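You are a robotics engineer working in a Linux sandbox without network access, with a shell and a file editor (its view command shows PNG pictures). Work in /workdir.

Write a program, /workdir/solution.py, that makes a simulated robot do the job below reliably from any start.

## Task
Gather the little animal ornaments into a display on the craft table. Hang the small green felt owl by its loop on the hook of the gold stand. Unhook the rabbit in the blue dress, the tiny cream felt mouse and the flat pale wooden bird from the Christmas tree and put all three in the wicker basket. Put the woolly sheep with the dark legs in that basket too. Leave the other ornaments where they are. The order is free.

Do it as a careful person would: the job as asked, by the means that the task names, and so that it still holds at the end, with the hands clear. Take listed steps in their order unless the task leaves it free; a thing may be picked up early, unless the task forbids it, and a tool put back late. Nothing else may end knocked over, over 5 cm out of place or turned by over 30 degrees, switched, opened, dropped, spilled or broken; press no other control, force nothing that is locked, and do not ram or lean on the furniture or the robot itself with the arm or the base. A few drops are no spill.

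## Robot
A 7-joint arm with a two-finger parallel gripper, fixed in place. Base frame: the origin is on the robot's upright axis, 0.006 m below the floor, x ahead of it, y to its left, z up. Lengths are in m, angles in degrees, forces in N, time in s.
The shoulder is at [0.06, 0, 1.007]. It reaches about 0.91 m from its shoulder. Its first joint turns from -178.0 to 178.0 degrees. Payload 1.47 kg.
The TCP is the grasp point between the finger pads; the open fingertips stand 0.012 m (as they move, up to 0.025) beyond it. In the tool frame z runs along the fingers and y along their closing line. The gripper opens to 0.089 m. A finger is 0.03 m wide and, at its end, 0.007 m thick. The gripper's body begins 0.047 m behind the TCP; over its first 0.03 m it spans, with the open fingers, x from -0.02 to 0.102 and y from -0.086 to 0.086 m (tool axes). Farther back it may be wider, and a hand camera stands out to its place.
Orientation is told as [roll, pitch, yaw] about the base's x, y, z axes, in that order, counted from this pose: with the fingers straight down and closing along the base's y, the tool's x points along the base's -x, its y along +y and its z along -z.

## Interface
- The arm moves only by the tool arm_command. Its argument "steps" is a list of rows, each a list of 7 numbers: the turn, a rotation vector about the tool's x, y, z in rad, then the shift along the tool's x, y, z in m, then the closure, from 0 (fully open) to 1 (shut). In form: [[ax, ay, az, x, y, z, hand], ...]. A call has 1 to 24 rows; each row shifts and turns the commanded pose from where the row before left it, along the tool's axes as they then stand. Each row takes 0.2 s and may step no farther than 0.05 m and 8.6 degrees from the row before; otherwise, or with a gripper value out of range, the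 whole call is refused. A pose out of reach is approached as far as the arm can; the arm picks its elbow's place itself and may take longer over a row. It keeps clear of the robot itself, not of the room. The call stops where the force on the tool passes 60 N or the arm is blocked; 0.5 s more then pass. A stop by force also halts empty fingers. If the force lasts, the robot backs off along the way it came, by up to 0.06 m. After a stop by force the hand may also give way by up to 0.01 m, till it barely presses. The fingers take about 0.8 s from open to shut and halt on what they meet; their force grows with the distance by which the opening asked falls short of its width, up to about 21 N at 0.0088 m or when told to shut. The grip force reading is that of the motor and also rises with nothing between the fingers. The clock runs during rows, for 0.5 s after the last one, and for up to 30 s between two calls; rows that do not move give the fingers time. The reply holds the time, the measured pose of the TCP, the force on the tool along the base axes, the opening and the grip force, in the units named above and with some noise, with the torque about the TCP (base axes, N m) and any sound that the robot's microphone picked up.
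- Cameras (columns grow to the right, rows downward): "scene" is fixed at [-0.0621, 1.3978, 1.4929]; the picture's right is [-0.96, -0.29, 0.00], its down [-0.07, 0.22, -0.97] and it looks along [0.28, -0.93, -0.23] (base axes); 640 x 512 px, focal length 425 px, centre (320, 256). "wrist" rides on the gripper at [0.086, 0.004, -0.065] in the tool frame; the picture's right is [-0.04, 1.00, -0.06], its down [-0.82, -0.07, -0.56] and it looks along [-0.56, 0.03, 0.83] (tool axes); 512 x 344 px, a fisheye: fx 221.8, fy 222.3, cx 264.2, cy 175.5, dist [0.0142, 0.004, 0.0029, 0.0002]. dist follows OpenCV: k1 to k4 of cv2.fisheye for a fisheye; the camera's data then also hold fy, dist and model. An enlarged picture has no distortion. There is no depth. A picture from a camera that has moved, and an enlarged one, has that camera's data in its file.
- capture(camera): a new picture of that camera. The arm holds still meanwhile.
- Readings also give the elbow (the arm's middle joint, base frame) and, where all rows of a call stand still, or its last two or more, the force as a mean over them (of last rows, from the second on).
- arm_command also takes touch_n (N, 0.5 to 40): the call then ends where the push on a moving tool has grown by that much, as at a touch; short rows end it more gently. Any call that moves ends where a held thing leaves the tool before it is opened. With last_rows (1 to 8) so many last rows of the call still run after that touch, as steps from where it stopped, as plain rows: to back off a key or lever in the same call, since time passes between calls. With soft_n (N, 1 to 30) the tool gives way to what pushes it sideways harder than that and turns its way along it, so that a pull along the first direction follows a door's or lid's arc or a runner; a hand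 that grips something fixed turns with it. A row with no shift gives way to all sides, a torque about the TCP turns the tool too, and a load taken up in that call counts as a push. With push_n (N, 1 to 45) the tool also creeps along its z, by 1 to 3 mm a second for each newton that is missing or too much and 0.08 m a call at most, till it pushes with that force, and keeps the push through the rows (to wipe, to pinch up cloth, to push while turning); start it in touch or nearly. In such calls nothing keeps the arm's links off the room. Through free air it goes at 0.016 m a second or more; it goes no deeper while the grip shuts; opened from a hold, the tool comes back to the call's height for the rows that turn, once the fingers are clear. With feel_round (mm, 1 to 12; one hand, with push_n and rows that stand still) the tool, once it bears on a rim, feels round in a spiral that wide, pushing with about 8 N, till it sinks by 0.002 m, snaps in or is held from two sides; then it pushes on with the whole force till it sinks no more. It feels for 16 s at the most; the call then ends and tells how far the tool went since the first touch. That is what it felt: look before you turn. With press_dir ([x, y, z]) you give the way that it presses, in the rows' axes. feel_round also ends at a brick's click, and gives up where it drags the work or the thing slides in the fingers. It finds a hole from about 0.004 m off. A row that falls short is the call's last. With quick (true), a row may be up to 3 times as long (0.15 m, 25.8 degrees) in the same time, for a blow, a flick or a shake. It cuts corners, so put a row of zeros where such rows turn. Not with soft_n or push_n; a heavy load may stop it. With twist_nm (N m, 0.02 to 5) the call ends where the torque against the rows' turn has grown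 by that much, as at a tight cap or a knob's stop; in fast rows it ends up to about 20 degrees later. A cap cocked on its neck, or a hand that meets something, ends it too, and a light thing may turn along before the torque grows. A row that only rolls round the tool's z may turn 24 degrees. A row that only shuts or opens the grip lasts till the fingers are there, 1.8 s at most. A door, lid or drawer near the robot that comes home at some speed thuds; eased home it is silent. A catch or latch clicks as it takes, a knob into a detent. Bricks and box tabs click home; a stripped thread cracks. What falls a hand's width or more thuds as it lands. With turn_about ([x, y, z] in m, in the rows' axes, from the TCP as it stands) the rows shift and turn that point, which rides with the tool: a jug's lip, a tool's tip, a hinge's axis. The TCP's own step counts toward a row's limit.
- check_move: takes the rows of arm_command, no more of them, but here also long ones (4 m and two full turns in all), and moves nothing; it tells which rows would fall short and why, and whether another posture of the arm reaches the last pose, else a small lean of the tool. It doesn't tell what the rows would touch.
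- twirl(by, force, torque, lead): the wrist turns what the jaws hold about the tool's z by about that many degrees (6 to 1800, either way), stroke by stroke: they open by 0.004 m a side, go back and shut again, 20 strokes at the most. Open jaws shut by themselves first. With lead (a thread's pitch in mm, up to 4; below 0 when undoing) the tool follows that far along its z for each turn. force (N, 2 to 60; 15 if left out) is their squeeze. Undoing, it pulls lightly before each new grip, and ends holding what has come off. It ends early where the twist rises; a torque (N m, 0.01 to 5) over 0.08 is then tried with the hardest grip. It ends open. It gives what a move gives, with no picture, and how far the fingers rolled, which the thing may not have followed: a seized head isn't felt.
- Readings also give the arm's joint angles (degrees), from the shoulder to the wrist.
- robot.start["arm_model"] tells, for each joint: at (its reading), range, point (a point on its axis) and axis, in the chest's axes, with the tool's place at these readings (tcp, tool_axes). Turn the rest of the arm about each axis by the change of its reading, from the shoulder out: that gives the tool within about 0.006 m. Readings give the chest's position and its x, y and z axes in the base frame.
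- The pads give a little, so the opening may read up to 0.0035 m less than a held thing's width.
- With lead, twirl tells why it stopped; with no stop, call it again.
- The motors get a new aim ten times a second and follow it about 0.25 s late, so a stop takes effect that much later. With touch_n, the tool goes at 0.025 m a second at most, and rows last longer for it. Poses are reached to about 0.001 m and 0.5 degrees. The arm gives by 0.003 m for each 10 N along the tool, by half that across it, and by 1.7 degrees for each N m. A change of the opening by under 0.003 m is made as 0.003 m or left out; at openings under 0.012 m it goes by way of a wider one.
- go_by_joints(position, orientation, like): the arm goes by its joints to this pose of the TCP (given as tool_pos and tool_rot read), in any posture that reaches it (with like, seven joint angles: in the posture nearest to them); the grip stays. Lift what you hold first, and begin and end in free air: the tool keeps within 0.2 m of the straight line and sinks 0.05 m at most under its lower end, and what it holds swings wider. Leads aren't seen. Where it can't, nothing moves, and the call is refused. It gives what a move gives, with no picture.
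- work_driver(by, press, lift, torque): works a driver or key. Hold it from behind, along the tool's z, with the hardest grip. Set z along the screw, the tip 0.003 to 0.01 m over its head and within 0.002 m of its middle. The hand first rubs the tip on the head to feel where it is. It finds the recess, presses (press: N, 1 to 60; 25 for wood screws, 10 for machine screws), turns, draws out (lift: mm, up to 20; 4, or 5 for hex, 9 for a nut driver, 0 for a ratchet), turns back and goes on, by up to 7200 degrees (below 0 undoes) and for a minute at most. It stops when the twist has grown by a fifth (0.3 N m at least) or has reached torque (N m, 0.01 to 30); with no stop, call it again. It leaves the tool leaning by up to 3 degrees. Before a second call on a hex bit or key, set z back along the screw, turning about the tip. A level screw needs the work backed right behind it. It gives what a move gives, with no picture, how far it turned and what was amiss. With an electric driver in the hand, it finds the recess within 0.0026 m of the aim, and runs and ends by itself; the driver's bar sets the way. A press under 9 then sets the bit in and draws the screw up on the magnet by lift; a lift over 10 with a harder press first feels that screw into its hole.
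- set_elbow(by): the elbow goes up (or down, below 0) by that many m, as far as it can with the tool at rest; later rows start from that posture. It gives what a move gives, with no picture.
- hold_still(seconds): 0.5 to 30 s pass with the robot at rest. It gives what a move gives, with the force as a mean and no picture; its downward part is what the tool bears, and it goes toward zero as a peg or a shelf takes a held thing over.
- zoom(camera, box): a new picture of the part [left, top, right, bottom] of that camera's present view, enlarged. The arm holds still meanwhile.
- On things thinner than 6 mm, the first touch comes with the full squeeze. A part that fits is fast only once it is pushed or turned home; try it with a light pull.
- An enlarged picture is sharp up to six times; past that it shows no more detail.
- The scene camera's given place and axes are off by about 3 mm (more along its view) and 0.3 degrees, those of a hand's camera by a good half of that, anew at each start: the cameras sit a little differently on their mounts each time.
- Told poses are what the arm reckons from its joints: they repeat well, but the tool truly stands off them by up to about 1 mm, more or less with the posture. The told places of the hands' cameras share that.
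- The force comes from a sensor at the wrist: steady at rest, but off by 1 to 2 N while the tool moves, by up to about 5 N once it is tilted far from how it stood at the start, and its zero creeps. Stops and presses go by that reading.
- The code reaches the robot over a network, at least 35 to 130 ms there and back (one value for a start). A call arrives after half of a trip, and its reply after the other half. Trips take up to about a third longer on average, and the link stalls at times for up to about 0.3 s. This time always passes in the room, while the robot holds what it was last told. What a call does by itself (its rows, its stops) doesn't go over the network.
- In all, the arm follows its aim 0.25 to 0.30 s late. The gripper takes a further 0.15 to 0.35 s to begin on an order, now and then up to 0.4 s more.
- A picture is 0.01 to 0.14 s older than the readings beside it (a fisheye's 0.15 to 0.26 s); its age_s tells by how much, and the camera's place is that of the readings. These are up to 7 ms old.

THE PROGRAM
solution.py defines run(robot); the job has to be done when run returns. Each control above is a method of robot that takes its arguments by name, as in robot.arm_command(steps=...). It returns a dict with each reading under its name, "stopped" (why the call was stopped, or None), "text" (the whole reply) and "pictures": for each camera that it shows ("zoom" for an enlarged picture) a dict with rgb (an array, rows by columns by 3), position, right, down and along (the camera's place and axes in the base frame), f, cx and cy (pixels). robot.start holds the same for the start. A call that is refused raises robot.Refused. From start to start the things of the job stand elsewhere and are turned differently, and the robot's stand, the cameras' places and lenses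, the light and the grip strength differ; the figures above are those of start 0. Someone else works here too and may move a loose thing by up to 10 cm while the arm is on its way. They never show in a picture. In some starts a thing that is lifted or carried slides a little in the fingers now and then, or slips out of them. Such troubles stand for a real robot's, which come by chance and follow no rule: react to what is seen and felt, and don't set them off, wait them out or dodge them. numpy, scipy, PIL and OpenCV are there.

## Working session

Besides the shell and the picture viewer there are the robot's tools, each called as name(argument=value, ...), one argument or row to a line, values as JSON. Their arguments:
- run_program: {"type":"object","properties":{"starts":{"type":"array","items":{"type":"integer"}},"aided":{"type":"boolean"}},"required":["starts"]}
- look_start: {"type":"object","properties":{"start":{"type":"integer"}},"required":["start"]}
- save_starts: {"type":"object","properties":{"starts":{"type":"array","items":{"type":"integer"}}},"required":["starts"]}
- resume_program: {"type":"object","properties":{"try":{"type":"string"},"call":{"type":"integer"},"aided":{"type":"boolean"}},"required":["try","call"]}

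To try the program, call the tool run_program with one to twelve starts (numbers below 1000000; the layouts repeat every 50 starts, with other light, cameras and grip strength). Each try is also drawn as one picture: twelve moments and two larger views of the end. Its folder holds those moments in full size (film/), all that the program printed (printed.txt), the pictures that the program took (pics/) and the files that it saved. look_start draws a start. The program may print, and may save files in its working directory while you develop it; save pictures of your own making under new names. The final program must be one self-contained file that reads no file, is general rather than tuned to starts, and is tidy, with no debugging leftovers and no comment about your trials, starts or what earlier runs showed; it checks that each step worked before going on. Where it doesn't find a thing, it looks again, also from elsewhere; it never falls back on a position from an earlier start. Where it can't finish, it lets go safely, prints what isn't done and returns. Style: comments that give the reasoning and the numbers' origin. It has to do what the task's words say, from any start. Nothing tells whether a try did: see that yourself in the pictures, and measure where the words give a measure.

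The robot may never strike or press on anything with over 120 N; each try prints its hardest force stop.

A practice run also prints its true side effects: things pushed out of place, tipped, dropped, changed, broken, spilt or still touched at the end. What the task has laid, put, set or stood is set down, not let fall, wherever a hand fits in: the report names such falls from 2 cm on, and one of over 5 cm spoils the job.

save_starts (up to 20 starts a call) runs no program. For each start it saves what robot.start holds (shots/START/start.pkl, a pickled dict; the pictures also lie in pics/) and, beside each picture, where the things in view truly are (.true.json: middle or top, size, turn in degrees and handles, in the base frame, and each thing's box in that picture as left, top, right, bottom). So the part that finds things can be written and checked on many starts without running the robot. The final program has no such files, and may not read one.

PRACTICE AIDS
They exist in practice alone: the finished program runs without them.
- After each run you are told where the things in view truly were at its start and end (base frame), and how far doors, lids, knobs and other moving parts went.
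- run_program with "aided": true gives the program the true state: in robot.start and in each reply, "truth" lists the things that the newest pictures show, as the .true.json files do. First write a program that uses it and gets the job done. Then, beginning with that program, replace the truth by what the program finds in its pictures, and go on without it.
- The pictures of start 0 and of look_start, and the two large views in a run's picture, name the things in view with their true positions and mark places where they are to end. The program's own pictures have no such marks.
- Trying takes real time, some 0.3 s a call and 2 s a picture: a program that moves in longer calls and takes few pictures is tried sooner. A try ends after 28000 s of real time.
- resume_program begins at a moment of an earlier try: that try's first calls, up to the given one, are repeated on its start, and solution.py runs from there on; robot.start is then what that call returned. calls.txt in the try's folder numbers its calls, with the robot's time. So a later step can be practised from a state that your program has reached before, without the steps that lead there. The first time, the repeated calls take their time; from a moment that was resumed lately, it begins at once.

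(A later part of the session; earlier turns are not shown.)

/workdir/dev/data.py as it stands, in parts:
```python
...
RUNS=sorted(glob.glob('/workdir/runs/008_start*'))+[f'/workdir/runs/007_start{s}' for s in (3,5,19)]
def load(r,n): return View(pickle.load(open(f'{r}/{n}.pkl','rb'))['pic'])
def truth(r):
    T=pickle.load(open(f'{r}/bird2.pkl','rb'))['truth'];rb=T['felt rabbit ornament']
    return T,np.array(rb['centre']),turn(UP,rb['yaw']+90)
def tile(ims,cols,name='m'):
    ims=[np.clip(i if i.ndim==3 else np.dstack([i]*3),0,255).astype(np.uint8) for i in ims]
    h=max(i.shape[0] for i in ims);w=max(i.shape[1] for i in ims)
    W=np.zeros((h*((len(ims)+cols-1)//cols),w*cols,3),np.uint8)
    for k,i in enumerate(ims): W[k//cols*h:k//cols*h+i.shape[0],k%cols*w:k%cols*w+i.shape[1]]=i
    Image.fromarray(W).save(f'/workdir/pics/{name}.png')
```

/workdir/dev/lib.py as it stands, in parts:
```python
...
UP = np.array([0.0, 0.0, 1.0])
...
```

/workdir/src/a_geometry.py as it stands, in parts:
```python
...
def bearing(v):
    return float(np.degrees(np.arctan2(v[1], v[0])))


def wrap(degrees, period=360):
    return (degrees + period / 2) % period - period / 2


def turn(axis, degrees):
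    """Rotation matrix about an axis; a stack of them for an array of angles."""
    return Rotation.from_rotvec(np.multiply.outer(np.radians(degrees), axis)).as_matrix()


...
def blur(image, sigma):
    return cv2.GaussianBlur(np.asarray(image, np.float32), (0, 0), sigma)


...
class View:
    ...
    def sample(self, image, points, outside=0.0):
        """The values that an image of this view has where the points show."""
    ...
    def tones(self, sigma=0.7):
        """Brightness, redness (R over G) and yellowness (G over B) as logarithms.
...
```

```bash
cd /workdir; cat dev/data.py dev/t_tree.py dev/t_close.py dev/mont.py dev/kin.py; ls runs; ls runs/008_start*/ | head -60
```

```text
import glob,pickle,sys,time
for f in sorted(glob.glob('/workdir/src/*.py')): exec(compile(open(f).read(),f,'exec'))
from PIL import Image
np.set_printoptions(precision=2,suppress=True,linewidth=200)
RUNS=sorted(glob.glob('/workdir/runs/008_start*'))+[f'/workdir/runs/007_start{s}' for s in (3,5,19)]
def load(r,n): return View(pickle.load(open(f'{r}/{n}.pkl','rb'))['pic'])
def truth(r):
    T=pickle.load(open(f'{r}/bird2.pkl','rb'))['truth'];rb=T['felt rabbit ornament']
    return T,np.array(rb['centre']),turn(UP,rb['yaw']+90)
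def tile(ims,cols,name='m'):
    ims=[np.clip(i if i.ndim==3 else np.dstack([i]*3),0,255).astype(np.uint8) for i in ims]
    h=max(i.shape[0] for i in ims);w=max(i.shape[1] for i in ims)
    W=np.zeros((h*((len(ims)+cols-1)//cols),w*cols,3),np.uint8)
    for k,i in enumerate(ims): W[k//cols*h:k//cols*h+i.shape[0],k%cols*w:k%cols*w+i.shape[1]]=i
    Image.fromarray(W).save(f'/workdir/pics/{name}.png')
from data import *
K={'rabbit':[.001,0,.043],'mouse':[.042,.075,-.073],'bird':[.005,.088,-.204]}
ims=[]
for r in RUNS:
    T,O,Q=truth(r);qy=bearing(Q[:,0])
    L=lambda n: TreeView(pickle.load(open(f'{r}/{n}.pkl','rb'))['pic'])
    vs=[L(f'treeB{i}') for i in range(4)]
    ims+=[cv2.resize(vs[2].solid*255,(320,320),interpolation=cv2.INTER_AREA)]
    t=time.time();h=bearing(O+Q@[.25,-.25,0]-[.06,0,0]);pl=pale_places(vs,np.array([.06,0,1.5])+.56*heading(h));print(r[-8:],len(pl),end=' ')
    for k,P in K.items():
        c=hanging_candidates(vs,pl,k);e=lambda f:(Q.T@(f.knot-O)-P)*1000
        good=[f for f in c if np.linalg.norm(e(f))<15];bad=[f for f in c if np.linalg.norm(e(f))>40]
        print('|',k[0],'OK ' if good and good[0] is c[0] else 'BAD',*(['%.2f %.2f'%(good[0].body,good[0].loop)] if good else []),'vs %.2f %.2f'%(bad[0].body,bad[0].loop),end=' ')
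    print(round(time.time()-t),flush=True)
tile(ims,5)
from data import *
K={'rabbit':[.001,0,.043],'mouse':[.042,.075,-.073],'bird':[.005,.088,-.204]}
rng=np.random.default_rng(1)
for r in RUNS:
    T,O,Q=truth(r);qy=bearing(Q[:,0]);print(r[-7:],end=' ')
    L=lambda n: TreeView(pickle.load(open(f'{r}/{n}.pkl','rb'))['pic'])
    for k,P in K.items():
        vs=[L(f'{k[:3] if k=="rabbit" else k}{i}') for i in range(3)]
        f=Hanging(vs,k,O+Q@P+rng.normal(size=3)*.005,.008)
        print('|',((Q.T@(f.knot-O)-P)*1000).round().astype(int),'%.2f %.2f'%(f.body,f.loop),round((f.loop_yaw-qy-90)%180+90),round((f.plate_yaw-qy)%360) if k=='bird' else '',end=' ')
    print(flush=True)
import sys,pickle
from PIL import Image, ImageDraw
def mont(files,out='/workdir/pics/m.png',cols=3,S=512):
    ims=[]
    for f in files:
        im=Image.fromarray(pickle.load(open(f,'rb'))['pic']['rgb']) if f.endswith('.pkl') else Image.open(f).convert('RGB')
        k=S/max(im.size); im=im.resize((int(im.size[0]*k),int(im.size[1]*k)),Image.LANCZOS)
        ImageDraw.Draw(im).text((2,2),f.split('/')[-1],fill=(255,255,0)); ims.append(im)
    H=max(i.size[1] for i in ims)
    W=Image.new('RGB',(S*min(cols,len(ims)),H*((len(ims)+cols-1)//cols)))
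    for i,im in enumerate(ims): W.paste(im,(i%cols*S,i//cols*H))
    W.save(out)
if __name__=='__main__':
    mont(sys.argv[4:],'/workdir/pics/'+sys.argv[1]+'.png',int(sys.argv[2]),int(sys.argv[3]))
from lib import *
import json
from scipy.optimize import least_squares
M=pickle.load(open('/workdir/shots/0/start.pkl','rb'))['arm_model']
CH=np.array([0,0,1.007])
def fk(q,pts=False):
    R=np.eye(3);t=np.zeros(3);P=[]
    for i in range(7):
        P.append(R@M['point'][i]+t+CH)
        Ri=turn(M['axis'][i],q[i]-M['at'][i]);p=np.array(M['point'][i])
        t=t+R@(p-Ri@p);R=R@Ri
    out=R@M['tcp']+t+CH,R@np.array(M['tool_axes']).T
    return (*out,np.array(P)) if pts else out
def ik(p,R,like):
    like=np.array(like,float);rg=np.array(M['range'])
    def f(q):
        a,b=fk(q);return np.r_[(a-p)*1000,Rotation.from_matrix(b.T@R).as_rotvec()*300,(q-like)*0.01]
    s=least_squares(f,like,bounds=(rg[:,0],rg[:,1]));return s.x,np.linalg.norm(s.fun[:6])
def truth(s):
    T={}
    for c in ('scene','wrist'):
        for t in json.load(open(f'/workdir/shots/{s}/pics/000_{c}.true.json'))['things']: T[t['name']]=t
    r=T['felt rabbit ornament'];return T,np.array(r['centre']),turn(UP,r['yaw']+90)
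if __name__=='__main__':
    np.set_printoptions(precision=2,suppress=True,linewidth=200)
    print(fk([60.5,-40.4,5.2,114.3,-107.1,91.5,68.9])); print(fk([0]*7,True))
    for s in (0,2,3,8,10,15,19):
        T,O,Q=truth(s);print(s)
        hk=T['display stand hook']
        for n,P,d in (('mouse',O+Q@[.041,.076,-.1],Q@heading(-55)),('rab',O+Q@[0,0,-.04],Q@heading(-45)),('bird',O+Q@[.004,.1,-.218],Q@heading(-95)),('hook',np.array(hk['top'])-.06*UP,heading(hk['yaw']+180))):
            az=np.degrees(np.arctan2(P[1],P[0]-.06))
            for back in (0.15,0):
                q,e=ik(P-back*d,tool_axes(d,UP),[az,-20,0,90,0,20 if n!='hook' else -40,0]);print('  ',n,back,q.round(),round(e,1),end='')
            print()
003_start0
004_start0
005_start1
006_start0
007_start10
007_start19
007_start3
007_start5
008_start10
008_start102
008_start12
008_start14
008_start15
008_start21
008_start25
008_start26
008_start4
008_start51
008_start8
008_start9
runs/008_start10/:
basket.pkl
basketz.pkl
bird0.pkl
bird1.pkl
bird2.pkl
calls.txt
film
film.png
hook0.pkl
hook1.pkl
hook2.pkl
hookf.pkl
log.txt
mouse0.pkl
mouse1.pkl
mouse2.pkl
owl0.pkl
owl1.pkl
owl2.pkl
pics
printed.txt
rab0.pkl
rab1.pkl
rab2.pkl
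sheep0.pkl
sheep1.pkl
sheep2.pkl
solution.py
tab0.pkl
tab1.pkl
tab2.pkl
treeA0.pkl
treeA1.pkl
treeB0.pkl
treeB1.pkl
treeB2.pkl
treeB3.pkl

runs/008_start102/:
basket.pkl
basketz.pkl
bird0.pkl
bird1.pkl
bird2.pkl
calls.txt
film
film.png
hook0.pkl
hook1.pkl
hook2.pkl
hookf.pkl
log.txt
mouse0.pkl
mouse1.pkl
mouse2.pkl
owl0.pkl
owl1.pkl
owl2.pkl
pics
```

View /workdir/start0/pics/000_scene.png

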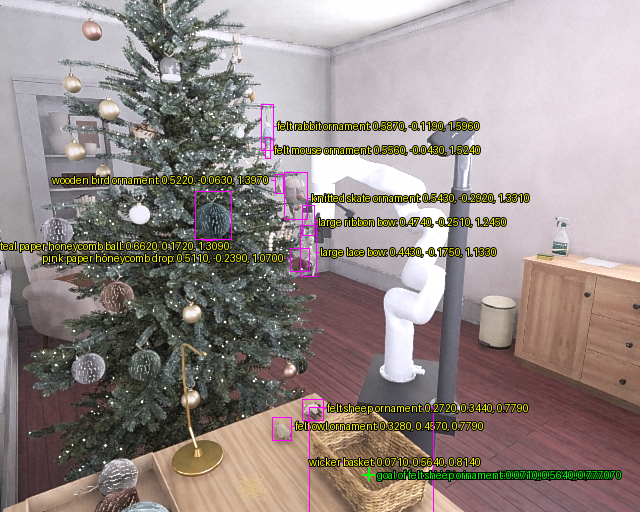

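```bash
cd /workdir; r=runs/008_start12; python3 dev/mont.py m 4 400 $r/tab0.pkl $r/tab1.pkl $r/tab2.pkl $r/basket.pkl $r/sheep0.pkl $r/owl0.pkl $r/hook0.pkl $r/hookf.pkl $r/treeA0.pkl $r/treeA1.pkl $r/treeB1.pkl $r/treeB3.pkl $r/rab1.pkl $r/rab2.pkl $r/mouse2.pkl $r/bird2.pkl
```

```text
(no output)
```

View /workdir/pics/m.png

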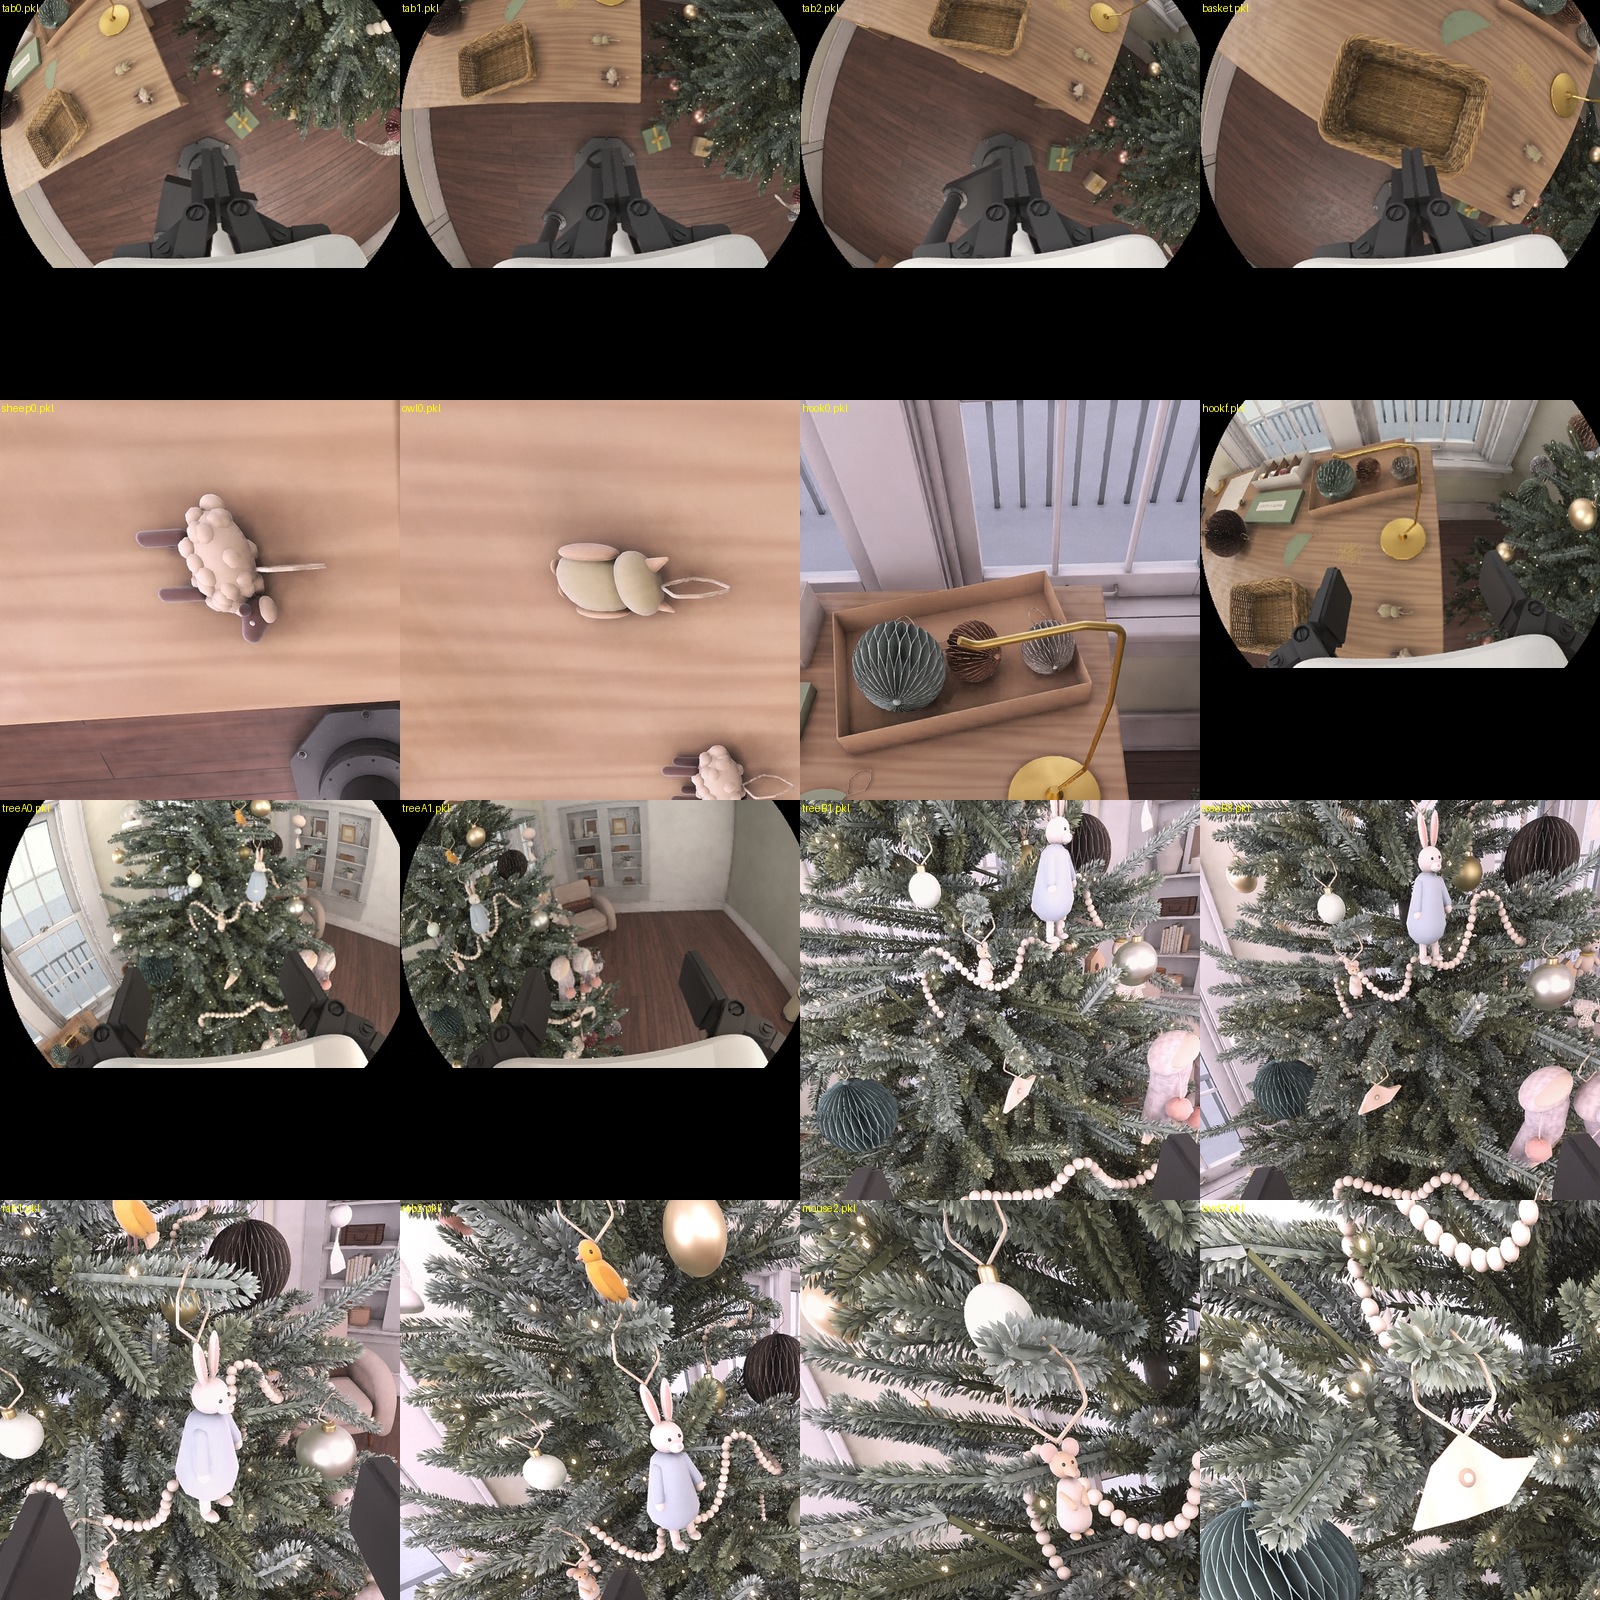

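```bash
cd /workdir/dev; cat > t_tab0.py <<'E'
from data import *
CELL=.003
xs=np.arange(-0.4,1.1,CELL);ys=np.arange(-0.3,1.1,CELL)
G=np.stack(np.meshgrid(xs,ys,[0.],indexing='ij'),-1)[:,:,0].astype(np.float32)
ims=[]
for r in RUNS:
    T,O,Q=truth(r);tz=T['wicker basket']['foot_top_z'][0]
    vs=[load(r,f'tab{i}') for i in range(3)]
    t=time.time()
    det=[]
    for v in vs:
        b=v.tones(1.0)[...,0];det.append(np.clip(b-blur(b,3),-.03,.03)*(v.rgb[...,0]>np.percentile(v.rgb[...,0],60)))
    def sc(z):
        m=[v.sample(d,G+z*UP) for v,d in zip(vs,det)]
        return float((m[0]*m[1]+m[1]*m[2]+m[0]*m[2]).sum())
    zs=np.arange(.6,.9,.004);s=np.array([sc(z) for z in zs]);z=zs[s.argmax()]
    print(r[-8:],round((z-tz)*1000,1),round(s.max(),1),round(np.median(s),1),round(s[abs(zs-z)>.03].max(),1),round(time.time()-t,1))
    if len(ims)<12: ims.append(np.nan_to_num(np.nanmedian([v.sample(v.rgb,G+z*UP,np.nan) for v in vs],0))[50:450,50:450])
tile(ims,4)
E
python3 t_tab0.py 2>&1 | grep -v -i warn
```

```text
  if len(ims)<12: ims.append(np.nan_to_num(np.nanmedian([v.sample(v.rgb,G+z*UP,np.nan) for v in vs],0))[50:450,50:450])
_start10 -7.0 21.0 11.2 17.8 3.0
start102 0.0 46.4 17.2 37.6 2.7
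_start12 -14.0 18.0 9.5 16.2 2.6
_start14 4.0 31.3 8.9 17.6 2.6
_start15 -3.0 42.6 20.6 36.5 2.8
_start21 2.0 37.6 13.1 27.3 3.0
_start25 -6.0 29.7 14.0 25.2 2.8
_start26 -9.0 30.2 5.7 12.7 2.8
8_start4 2.0 32.0 8.1 13.2 2.8
_start51 -4.0 27.5 12.6 22.8 2.9
8_start8 5.0 16.8 5.8 12.4 2.6
8_start9 -14.0 39.7 10.5 30.7 2.7
7_start3 -11.0 44.4 10.3 25.8 2.8
7_start5 2.0 44.0 7.3 21.8 2.9
_start19 0.0 39.1 22.0 34.6 2.8
```

View /workdir/pics/m.png

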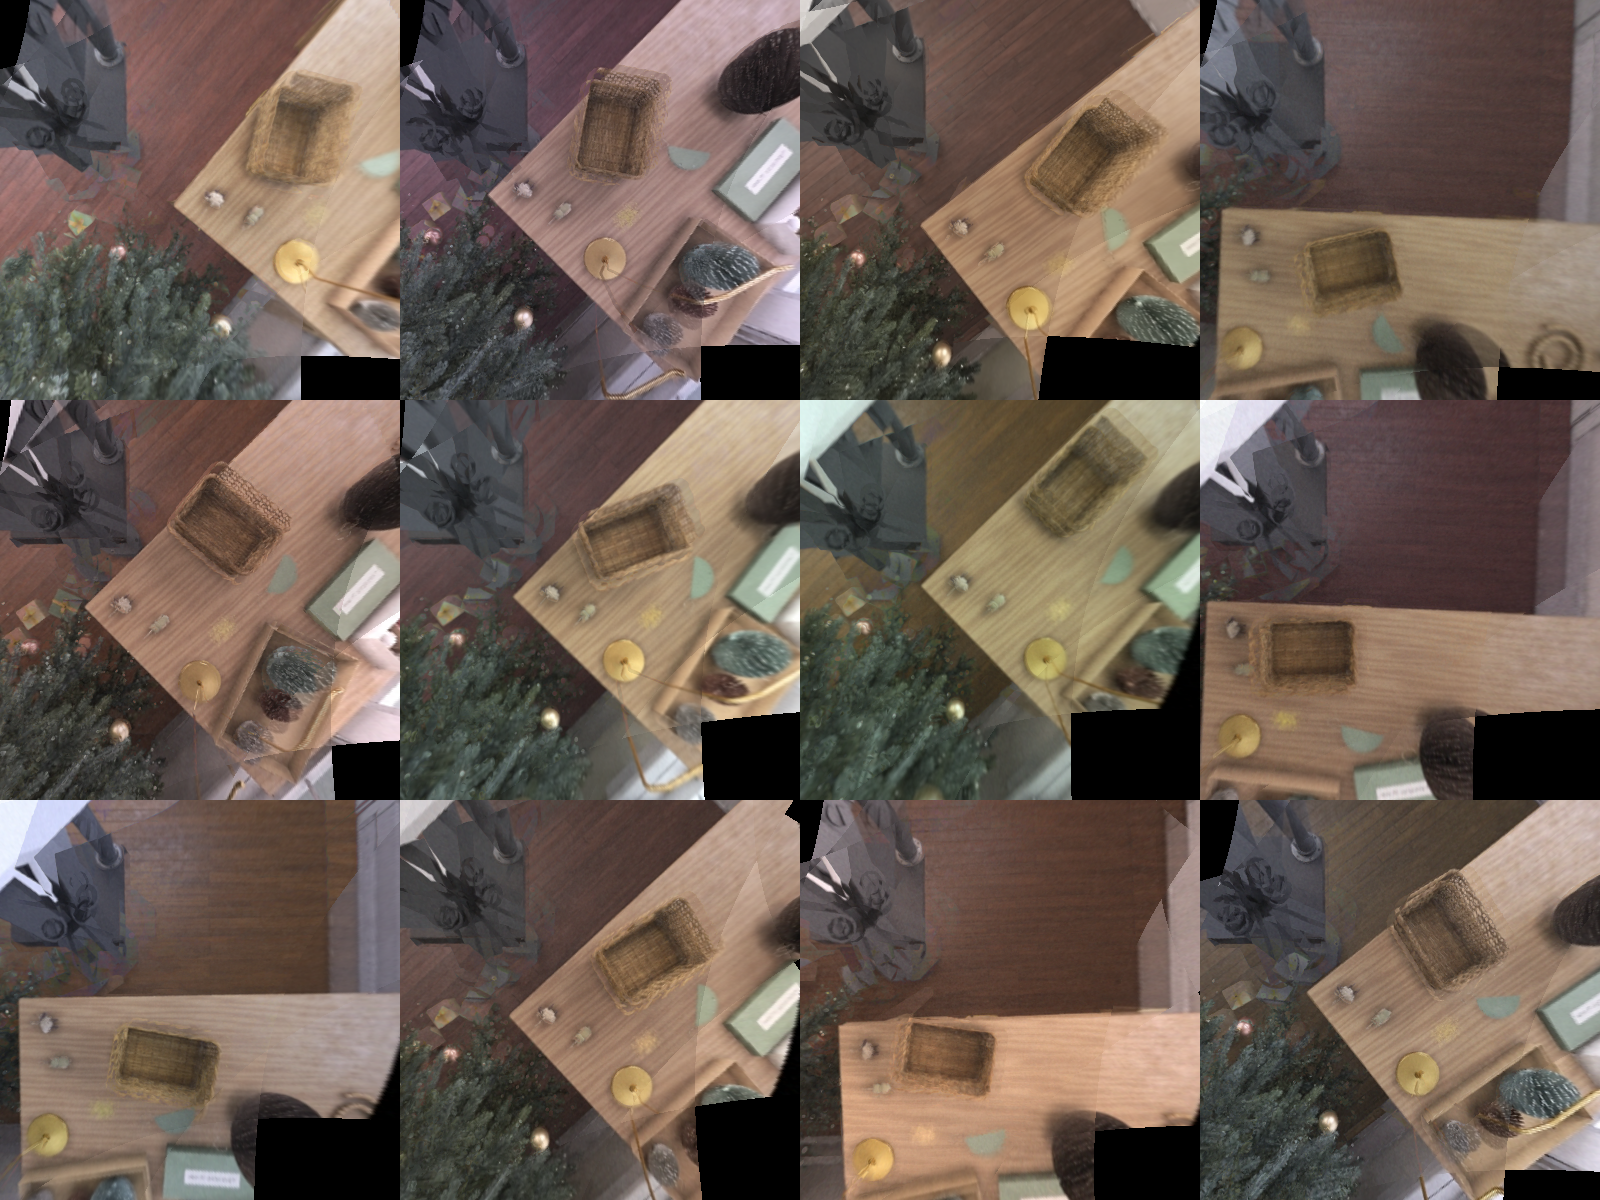

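```bash
cd /workdir/dev; cat > t_tab1.py <<'E'
from data import *
ims=[]
def rel(v):
    t=v.tones();b=blur(v.rgb,2);w=2*b[...,0]-b[...,2]-0*b[...,1]
    return t-np.median(t[w>.75*np.percentile(w,97)],0)
names=sys.argv[1].split(',')
for r in [RUNS[int(i)] for i in sys.argv[2].split(',')]:
  for n in names:
    v=load(r,n);d=rel(v)
    f=lambda a:cv2.resize(a,None,fx=.4,fy=.4,interpolation=cv2.INTER_AREA)
    ims+=[f(v.rgb),f(128+d[...,0]*128),f(128+d[...,1]*600),f(128+d[...,2]*400)]
tile(ims,8)
E
python3 t_tab1.py owl0,sheep1,basketz,hook0 1,6,7,10
```

```text
(no output)
```

View /workdir/pics/m.png

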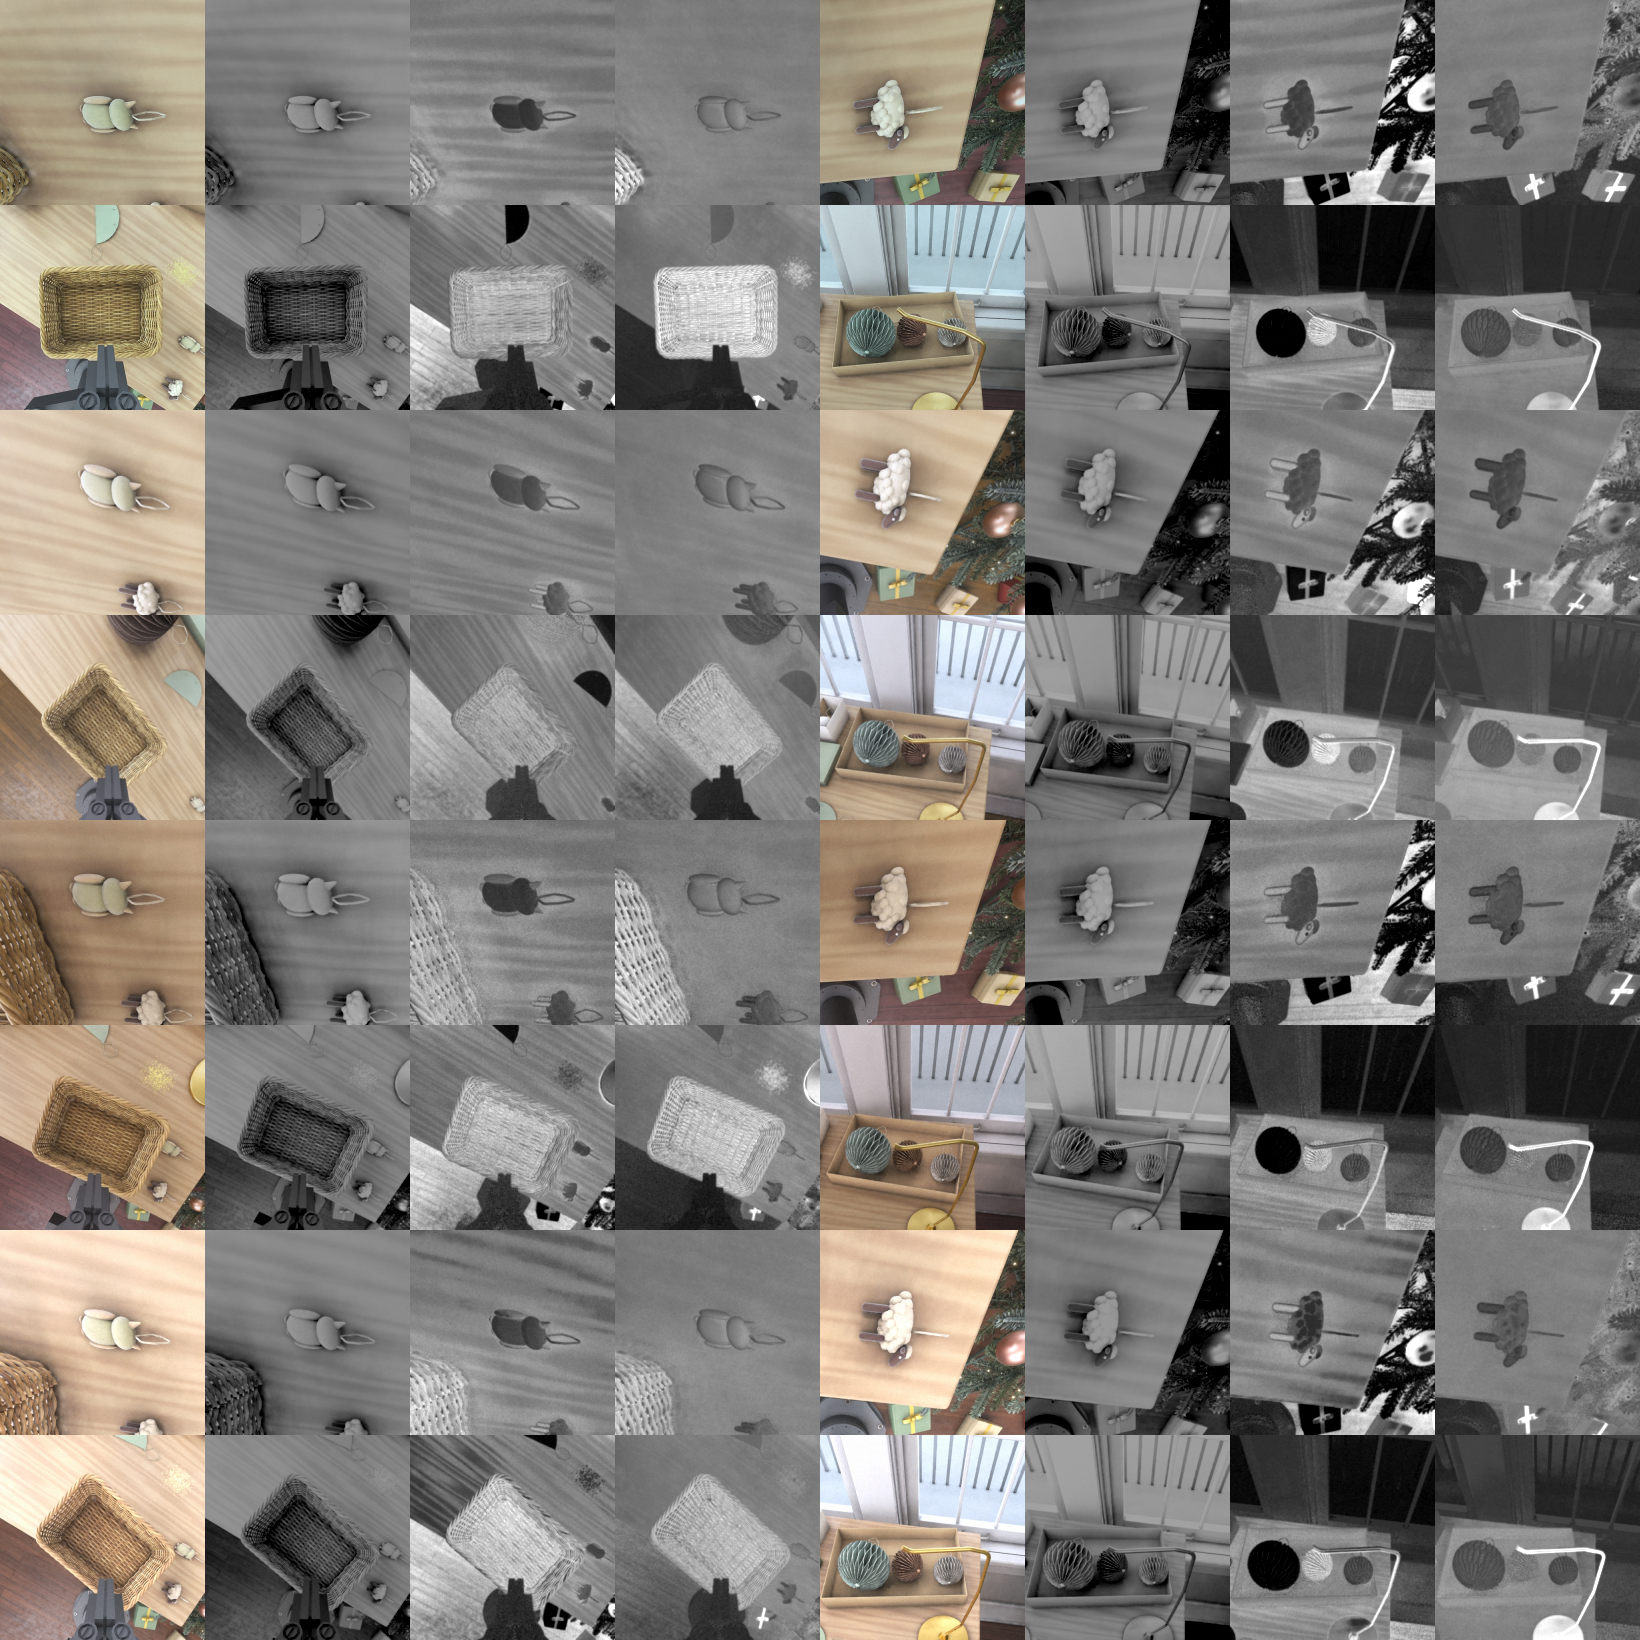

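```bash
cd /workdir/dev; cat > t_tab2.py <<'E'
from data import *
ims=[]
def rel(v):
    t=v.tones();b=blur(v.rgb,2);w=2*b[...,0]-b[...,2]-0*b[...,1]
    return t-np.median(t[w>.75*np.percentile(w,97)],0)
s=np.arange(-60,60,.25)*MM
G=np.stack(np.meshgrid(s,s[::-1],[0.]),-1)[:,:,0]
for n,N in (('owl','felt owl ornament'),('sheep','felt sheep ornament')):
    A=[];B=[]
    for r in RUNS:
        T,O,Q=truth(r);t=T[N];tz=T['wicker basket']['foot_top_z'][0]
        if n=='owl' or 1: print(r[-7:],t['size'],round(t['centre'][2]-tz,3),(Q.T@(t['centre']-O)*1000).round(),round(wrap(t['yaw']-bearing(Q[:,0]))),{k:v for k,v in t.items() if k not in('name','size','centre','yaw','box','foot_top_z')})
        P=np.array(t['centre'])+G@turn(UP,t['yaw']-90).T
        for i in range(2):
            v=load(r,f'{n}{i}');A.append(v.sample(rel(v),P));B.append(v.sample(v.rgb,P))
    d=np.median(A,0);c=np.median(B,0)
    for im in (c,128+d[...,0]*128,128+d[...,1]*600,128+d[...,2]*600):
        im=im.copy();im[::40]*=.8;im[:,::40]*=.8;im[240]*=.7;im[:,240]*=.7;ims.append(im)
    for p in ([(-30,0),(-5,0),(-25,14),(-25,22)] if n=='owl' else [(-5,0),(-30,-9),(-30,14),(5,-25),(-30,3),(15,12)]): print(n,p,d[240-p[1]*4,240+p[0]*4].round(3)*100)
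tile(ims,4)
E
python3 t_tab2.py
```

```text
start10 [0.032, 0.031, 0.087] 0.014 [ 289.  564. -816.] 0 {'tilt': 84}
tart102 [0.032, 0.031, 0.087] 0.014 [ 283.  564. -816.] 2 {'tilt': 84}
start12 [0.032, 0.031, 0.087] 0.013 [ 282.  565. -817.] 1 {'tilt': 84}
start14 [0.032, 0.031, 0.087] 0.014 [ 281.  566. -816.] 1 {'tilt': 84}
start15 [0.032, 0.031, 0.087] 0.014 [ 287.  563. -816.] 1 {'tilt': 84}
start21 [0.032, 0.031, 0.087] 0.014 [ 286.  563. -816.] 3 {'tilt': 84}
start25 [0.032, 0.031, 0.087] 0.013 [ 279.  566. -817.] 2 {'tilt': 84}
start26 [0.032, 0.031, 0.087] 0.013 [ 287.  563. -817.] 1 {'tilt': 84}
_start4 [0.032, 0.031, 0.087] 0.013 [ 288.  562. -817.] 0 {'tilt': 84}
start51 [0.032, 0.031, 0.087] 0.014 [ 285.  563. -816.] 2 {'tilt': 84}
_start8 [0.032, 0.031, 0.087] 0.013 [ 281.  565. -817.] 3 {'tilt': 84}
_start9 [0.032, 0.031, 0.087] 0.014 [ 282.  564. -816.] 2 {'tilt': 84}
_start3 [0.032, 0.031, 0.087] 0.014 [ 289.  564. -816.] 0 {'tilt': 84}
_start5 [0.032, 0.031, 0.087] 0.014 [ 284.  566. -816.] 1 {'tilt': 84}
start19 [0.032, 0.031, 0.087] 0.014 [ 281.  566. -817.] 2 {'tilt': 84}
owl (-30, 0) [ 11.3 -10.8  -2.5]
owl (-5, 0) [ 10.9 -11.3  -1.8]
owl (-25, 14) [ 8.8 -4.5 -4.4]
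owl (-25, 22) [-24.6   2.7  -0.6]
start10 [0.051, 0.037, 0.085] 0.012 [ 165.  535. -818.] 2 {'tilt': 84}
tart102 [0.051, 0.037, 0.085] 0.013 [ 155.  537. -817.] 6 {'tilt': 84}
start12 [0.051, 0.037, 0.085] 0.012 [ 161.  536. -818.] 4 {'tilt': 84}
start14 [0.051, 0.037, 0.085] 0.013 [ 160.  536. -817.] 3 {'tilt': 84}
start15 [0.051, 0.037, 0.085] 0.013 [ 167.  535. -817.] 2 {'tilt': 84}
start21 [0.051, 0.037, 0.085] 0.013 [ 166.  536. -817.] 5 {'tilt': 84}
start25 [0.051, 0.037, 0.085] 0.013 [ 160.  536. -817.] 5 {'tilt': 84}
start26 [0.051, 0.037, 0.085] 0.013 [ 165.  535. -817.] 2 {'tilt': 84}
_start4 [0.051, 0.037, 0.085] 0.012 [ 166.  534. -818.] 2 {'tilt': 84}
start51 [0.051, 0.037, 0.085] 0.013 [ 167.  535. -817.] 4 {'tilt': 84}
_start8 [0.051, 0.037, 0.085] 0.013 [ 162.  536. -817.] 4 {'tilt': 84}
_start9 [0.051, 0.037, 0.085] 0.013 [ 164.  536. -817.] 4 {'tilt': 84}
_start3 [0.051, 0.037, 0.085] 0.012 [ 165.  535. -818.] 2 {'tilt': 84}
_start5 [0.051, 0.037, 0.085] 0.013 [ 160.  537. -817.] 3 {'tilt': 84}
start19 [0.051, 0.037, 0.085] 0.013 [ 162.  537. -818.] 4 {'tilt': 84}
sheep (-5, 0) [17.2 -8.  -8.2]
sheep (-30, -9) [-20.7   2.5  -0.3]
sheep (-30, 14) [-50.8   2.2  -3.8]
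sheep (5, -25) [-25.2   4.    0.7]
sheep (-30, 3) [-43.9   2.8  -2.9]
sheep (15, 12) [-31.6   3.9   0.3]
```

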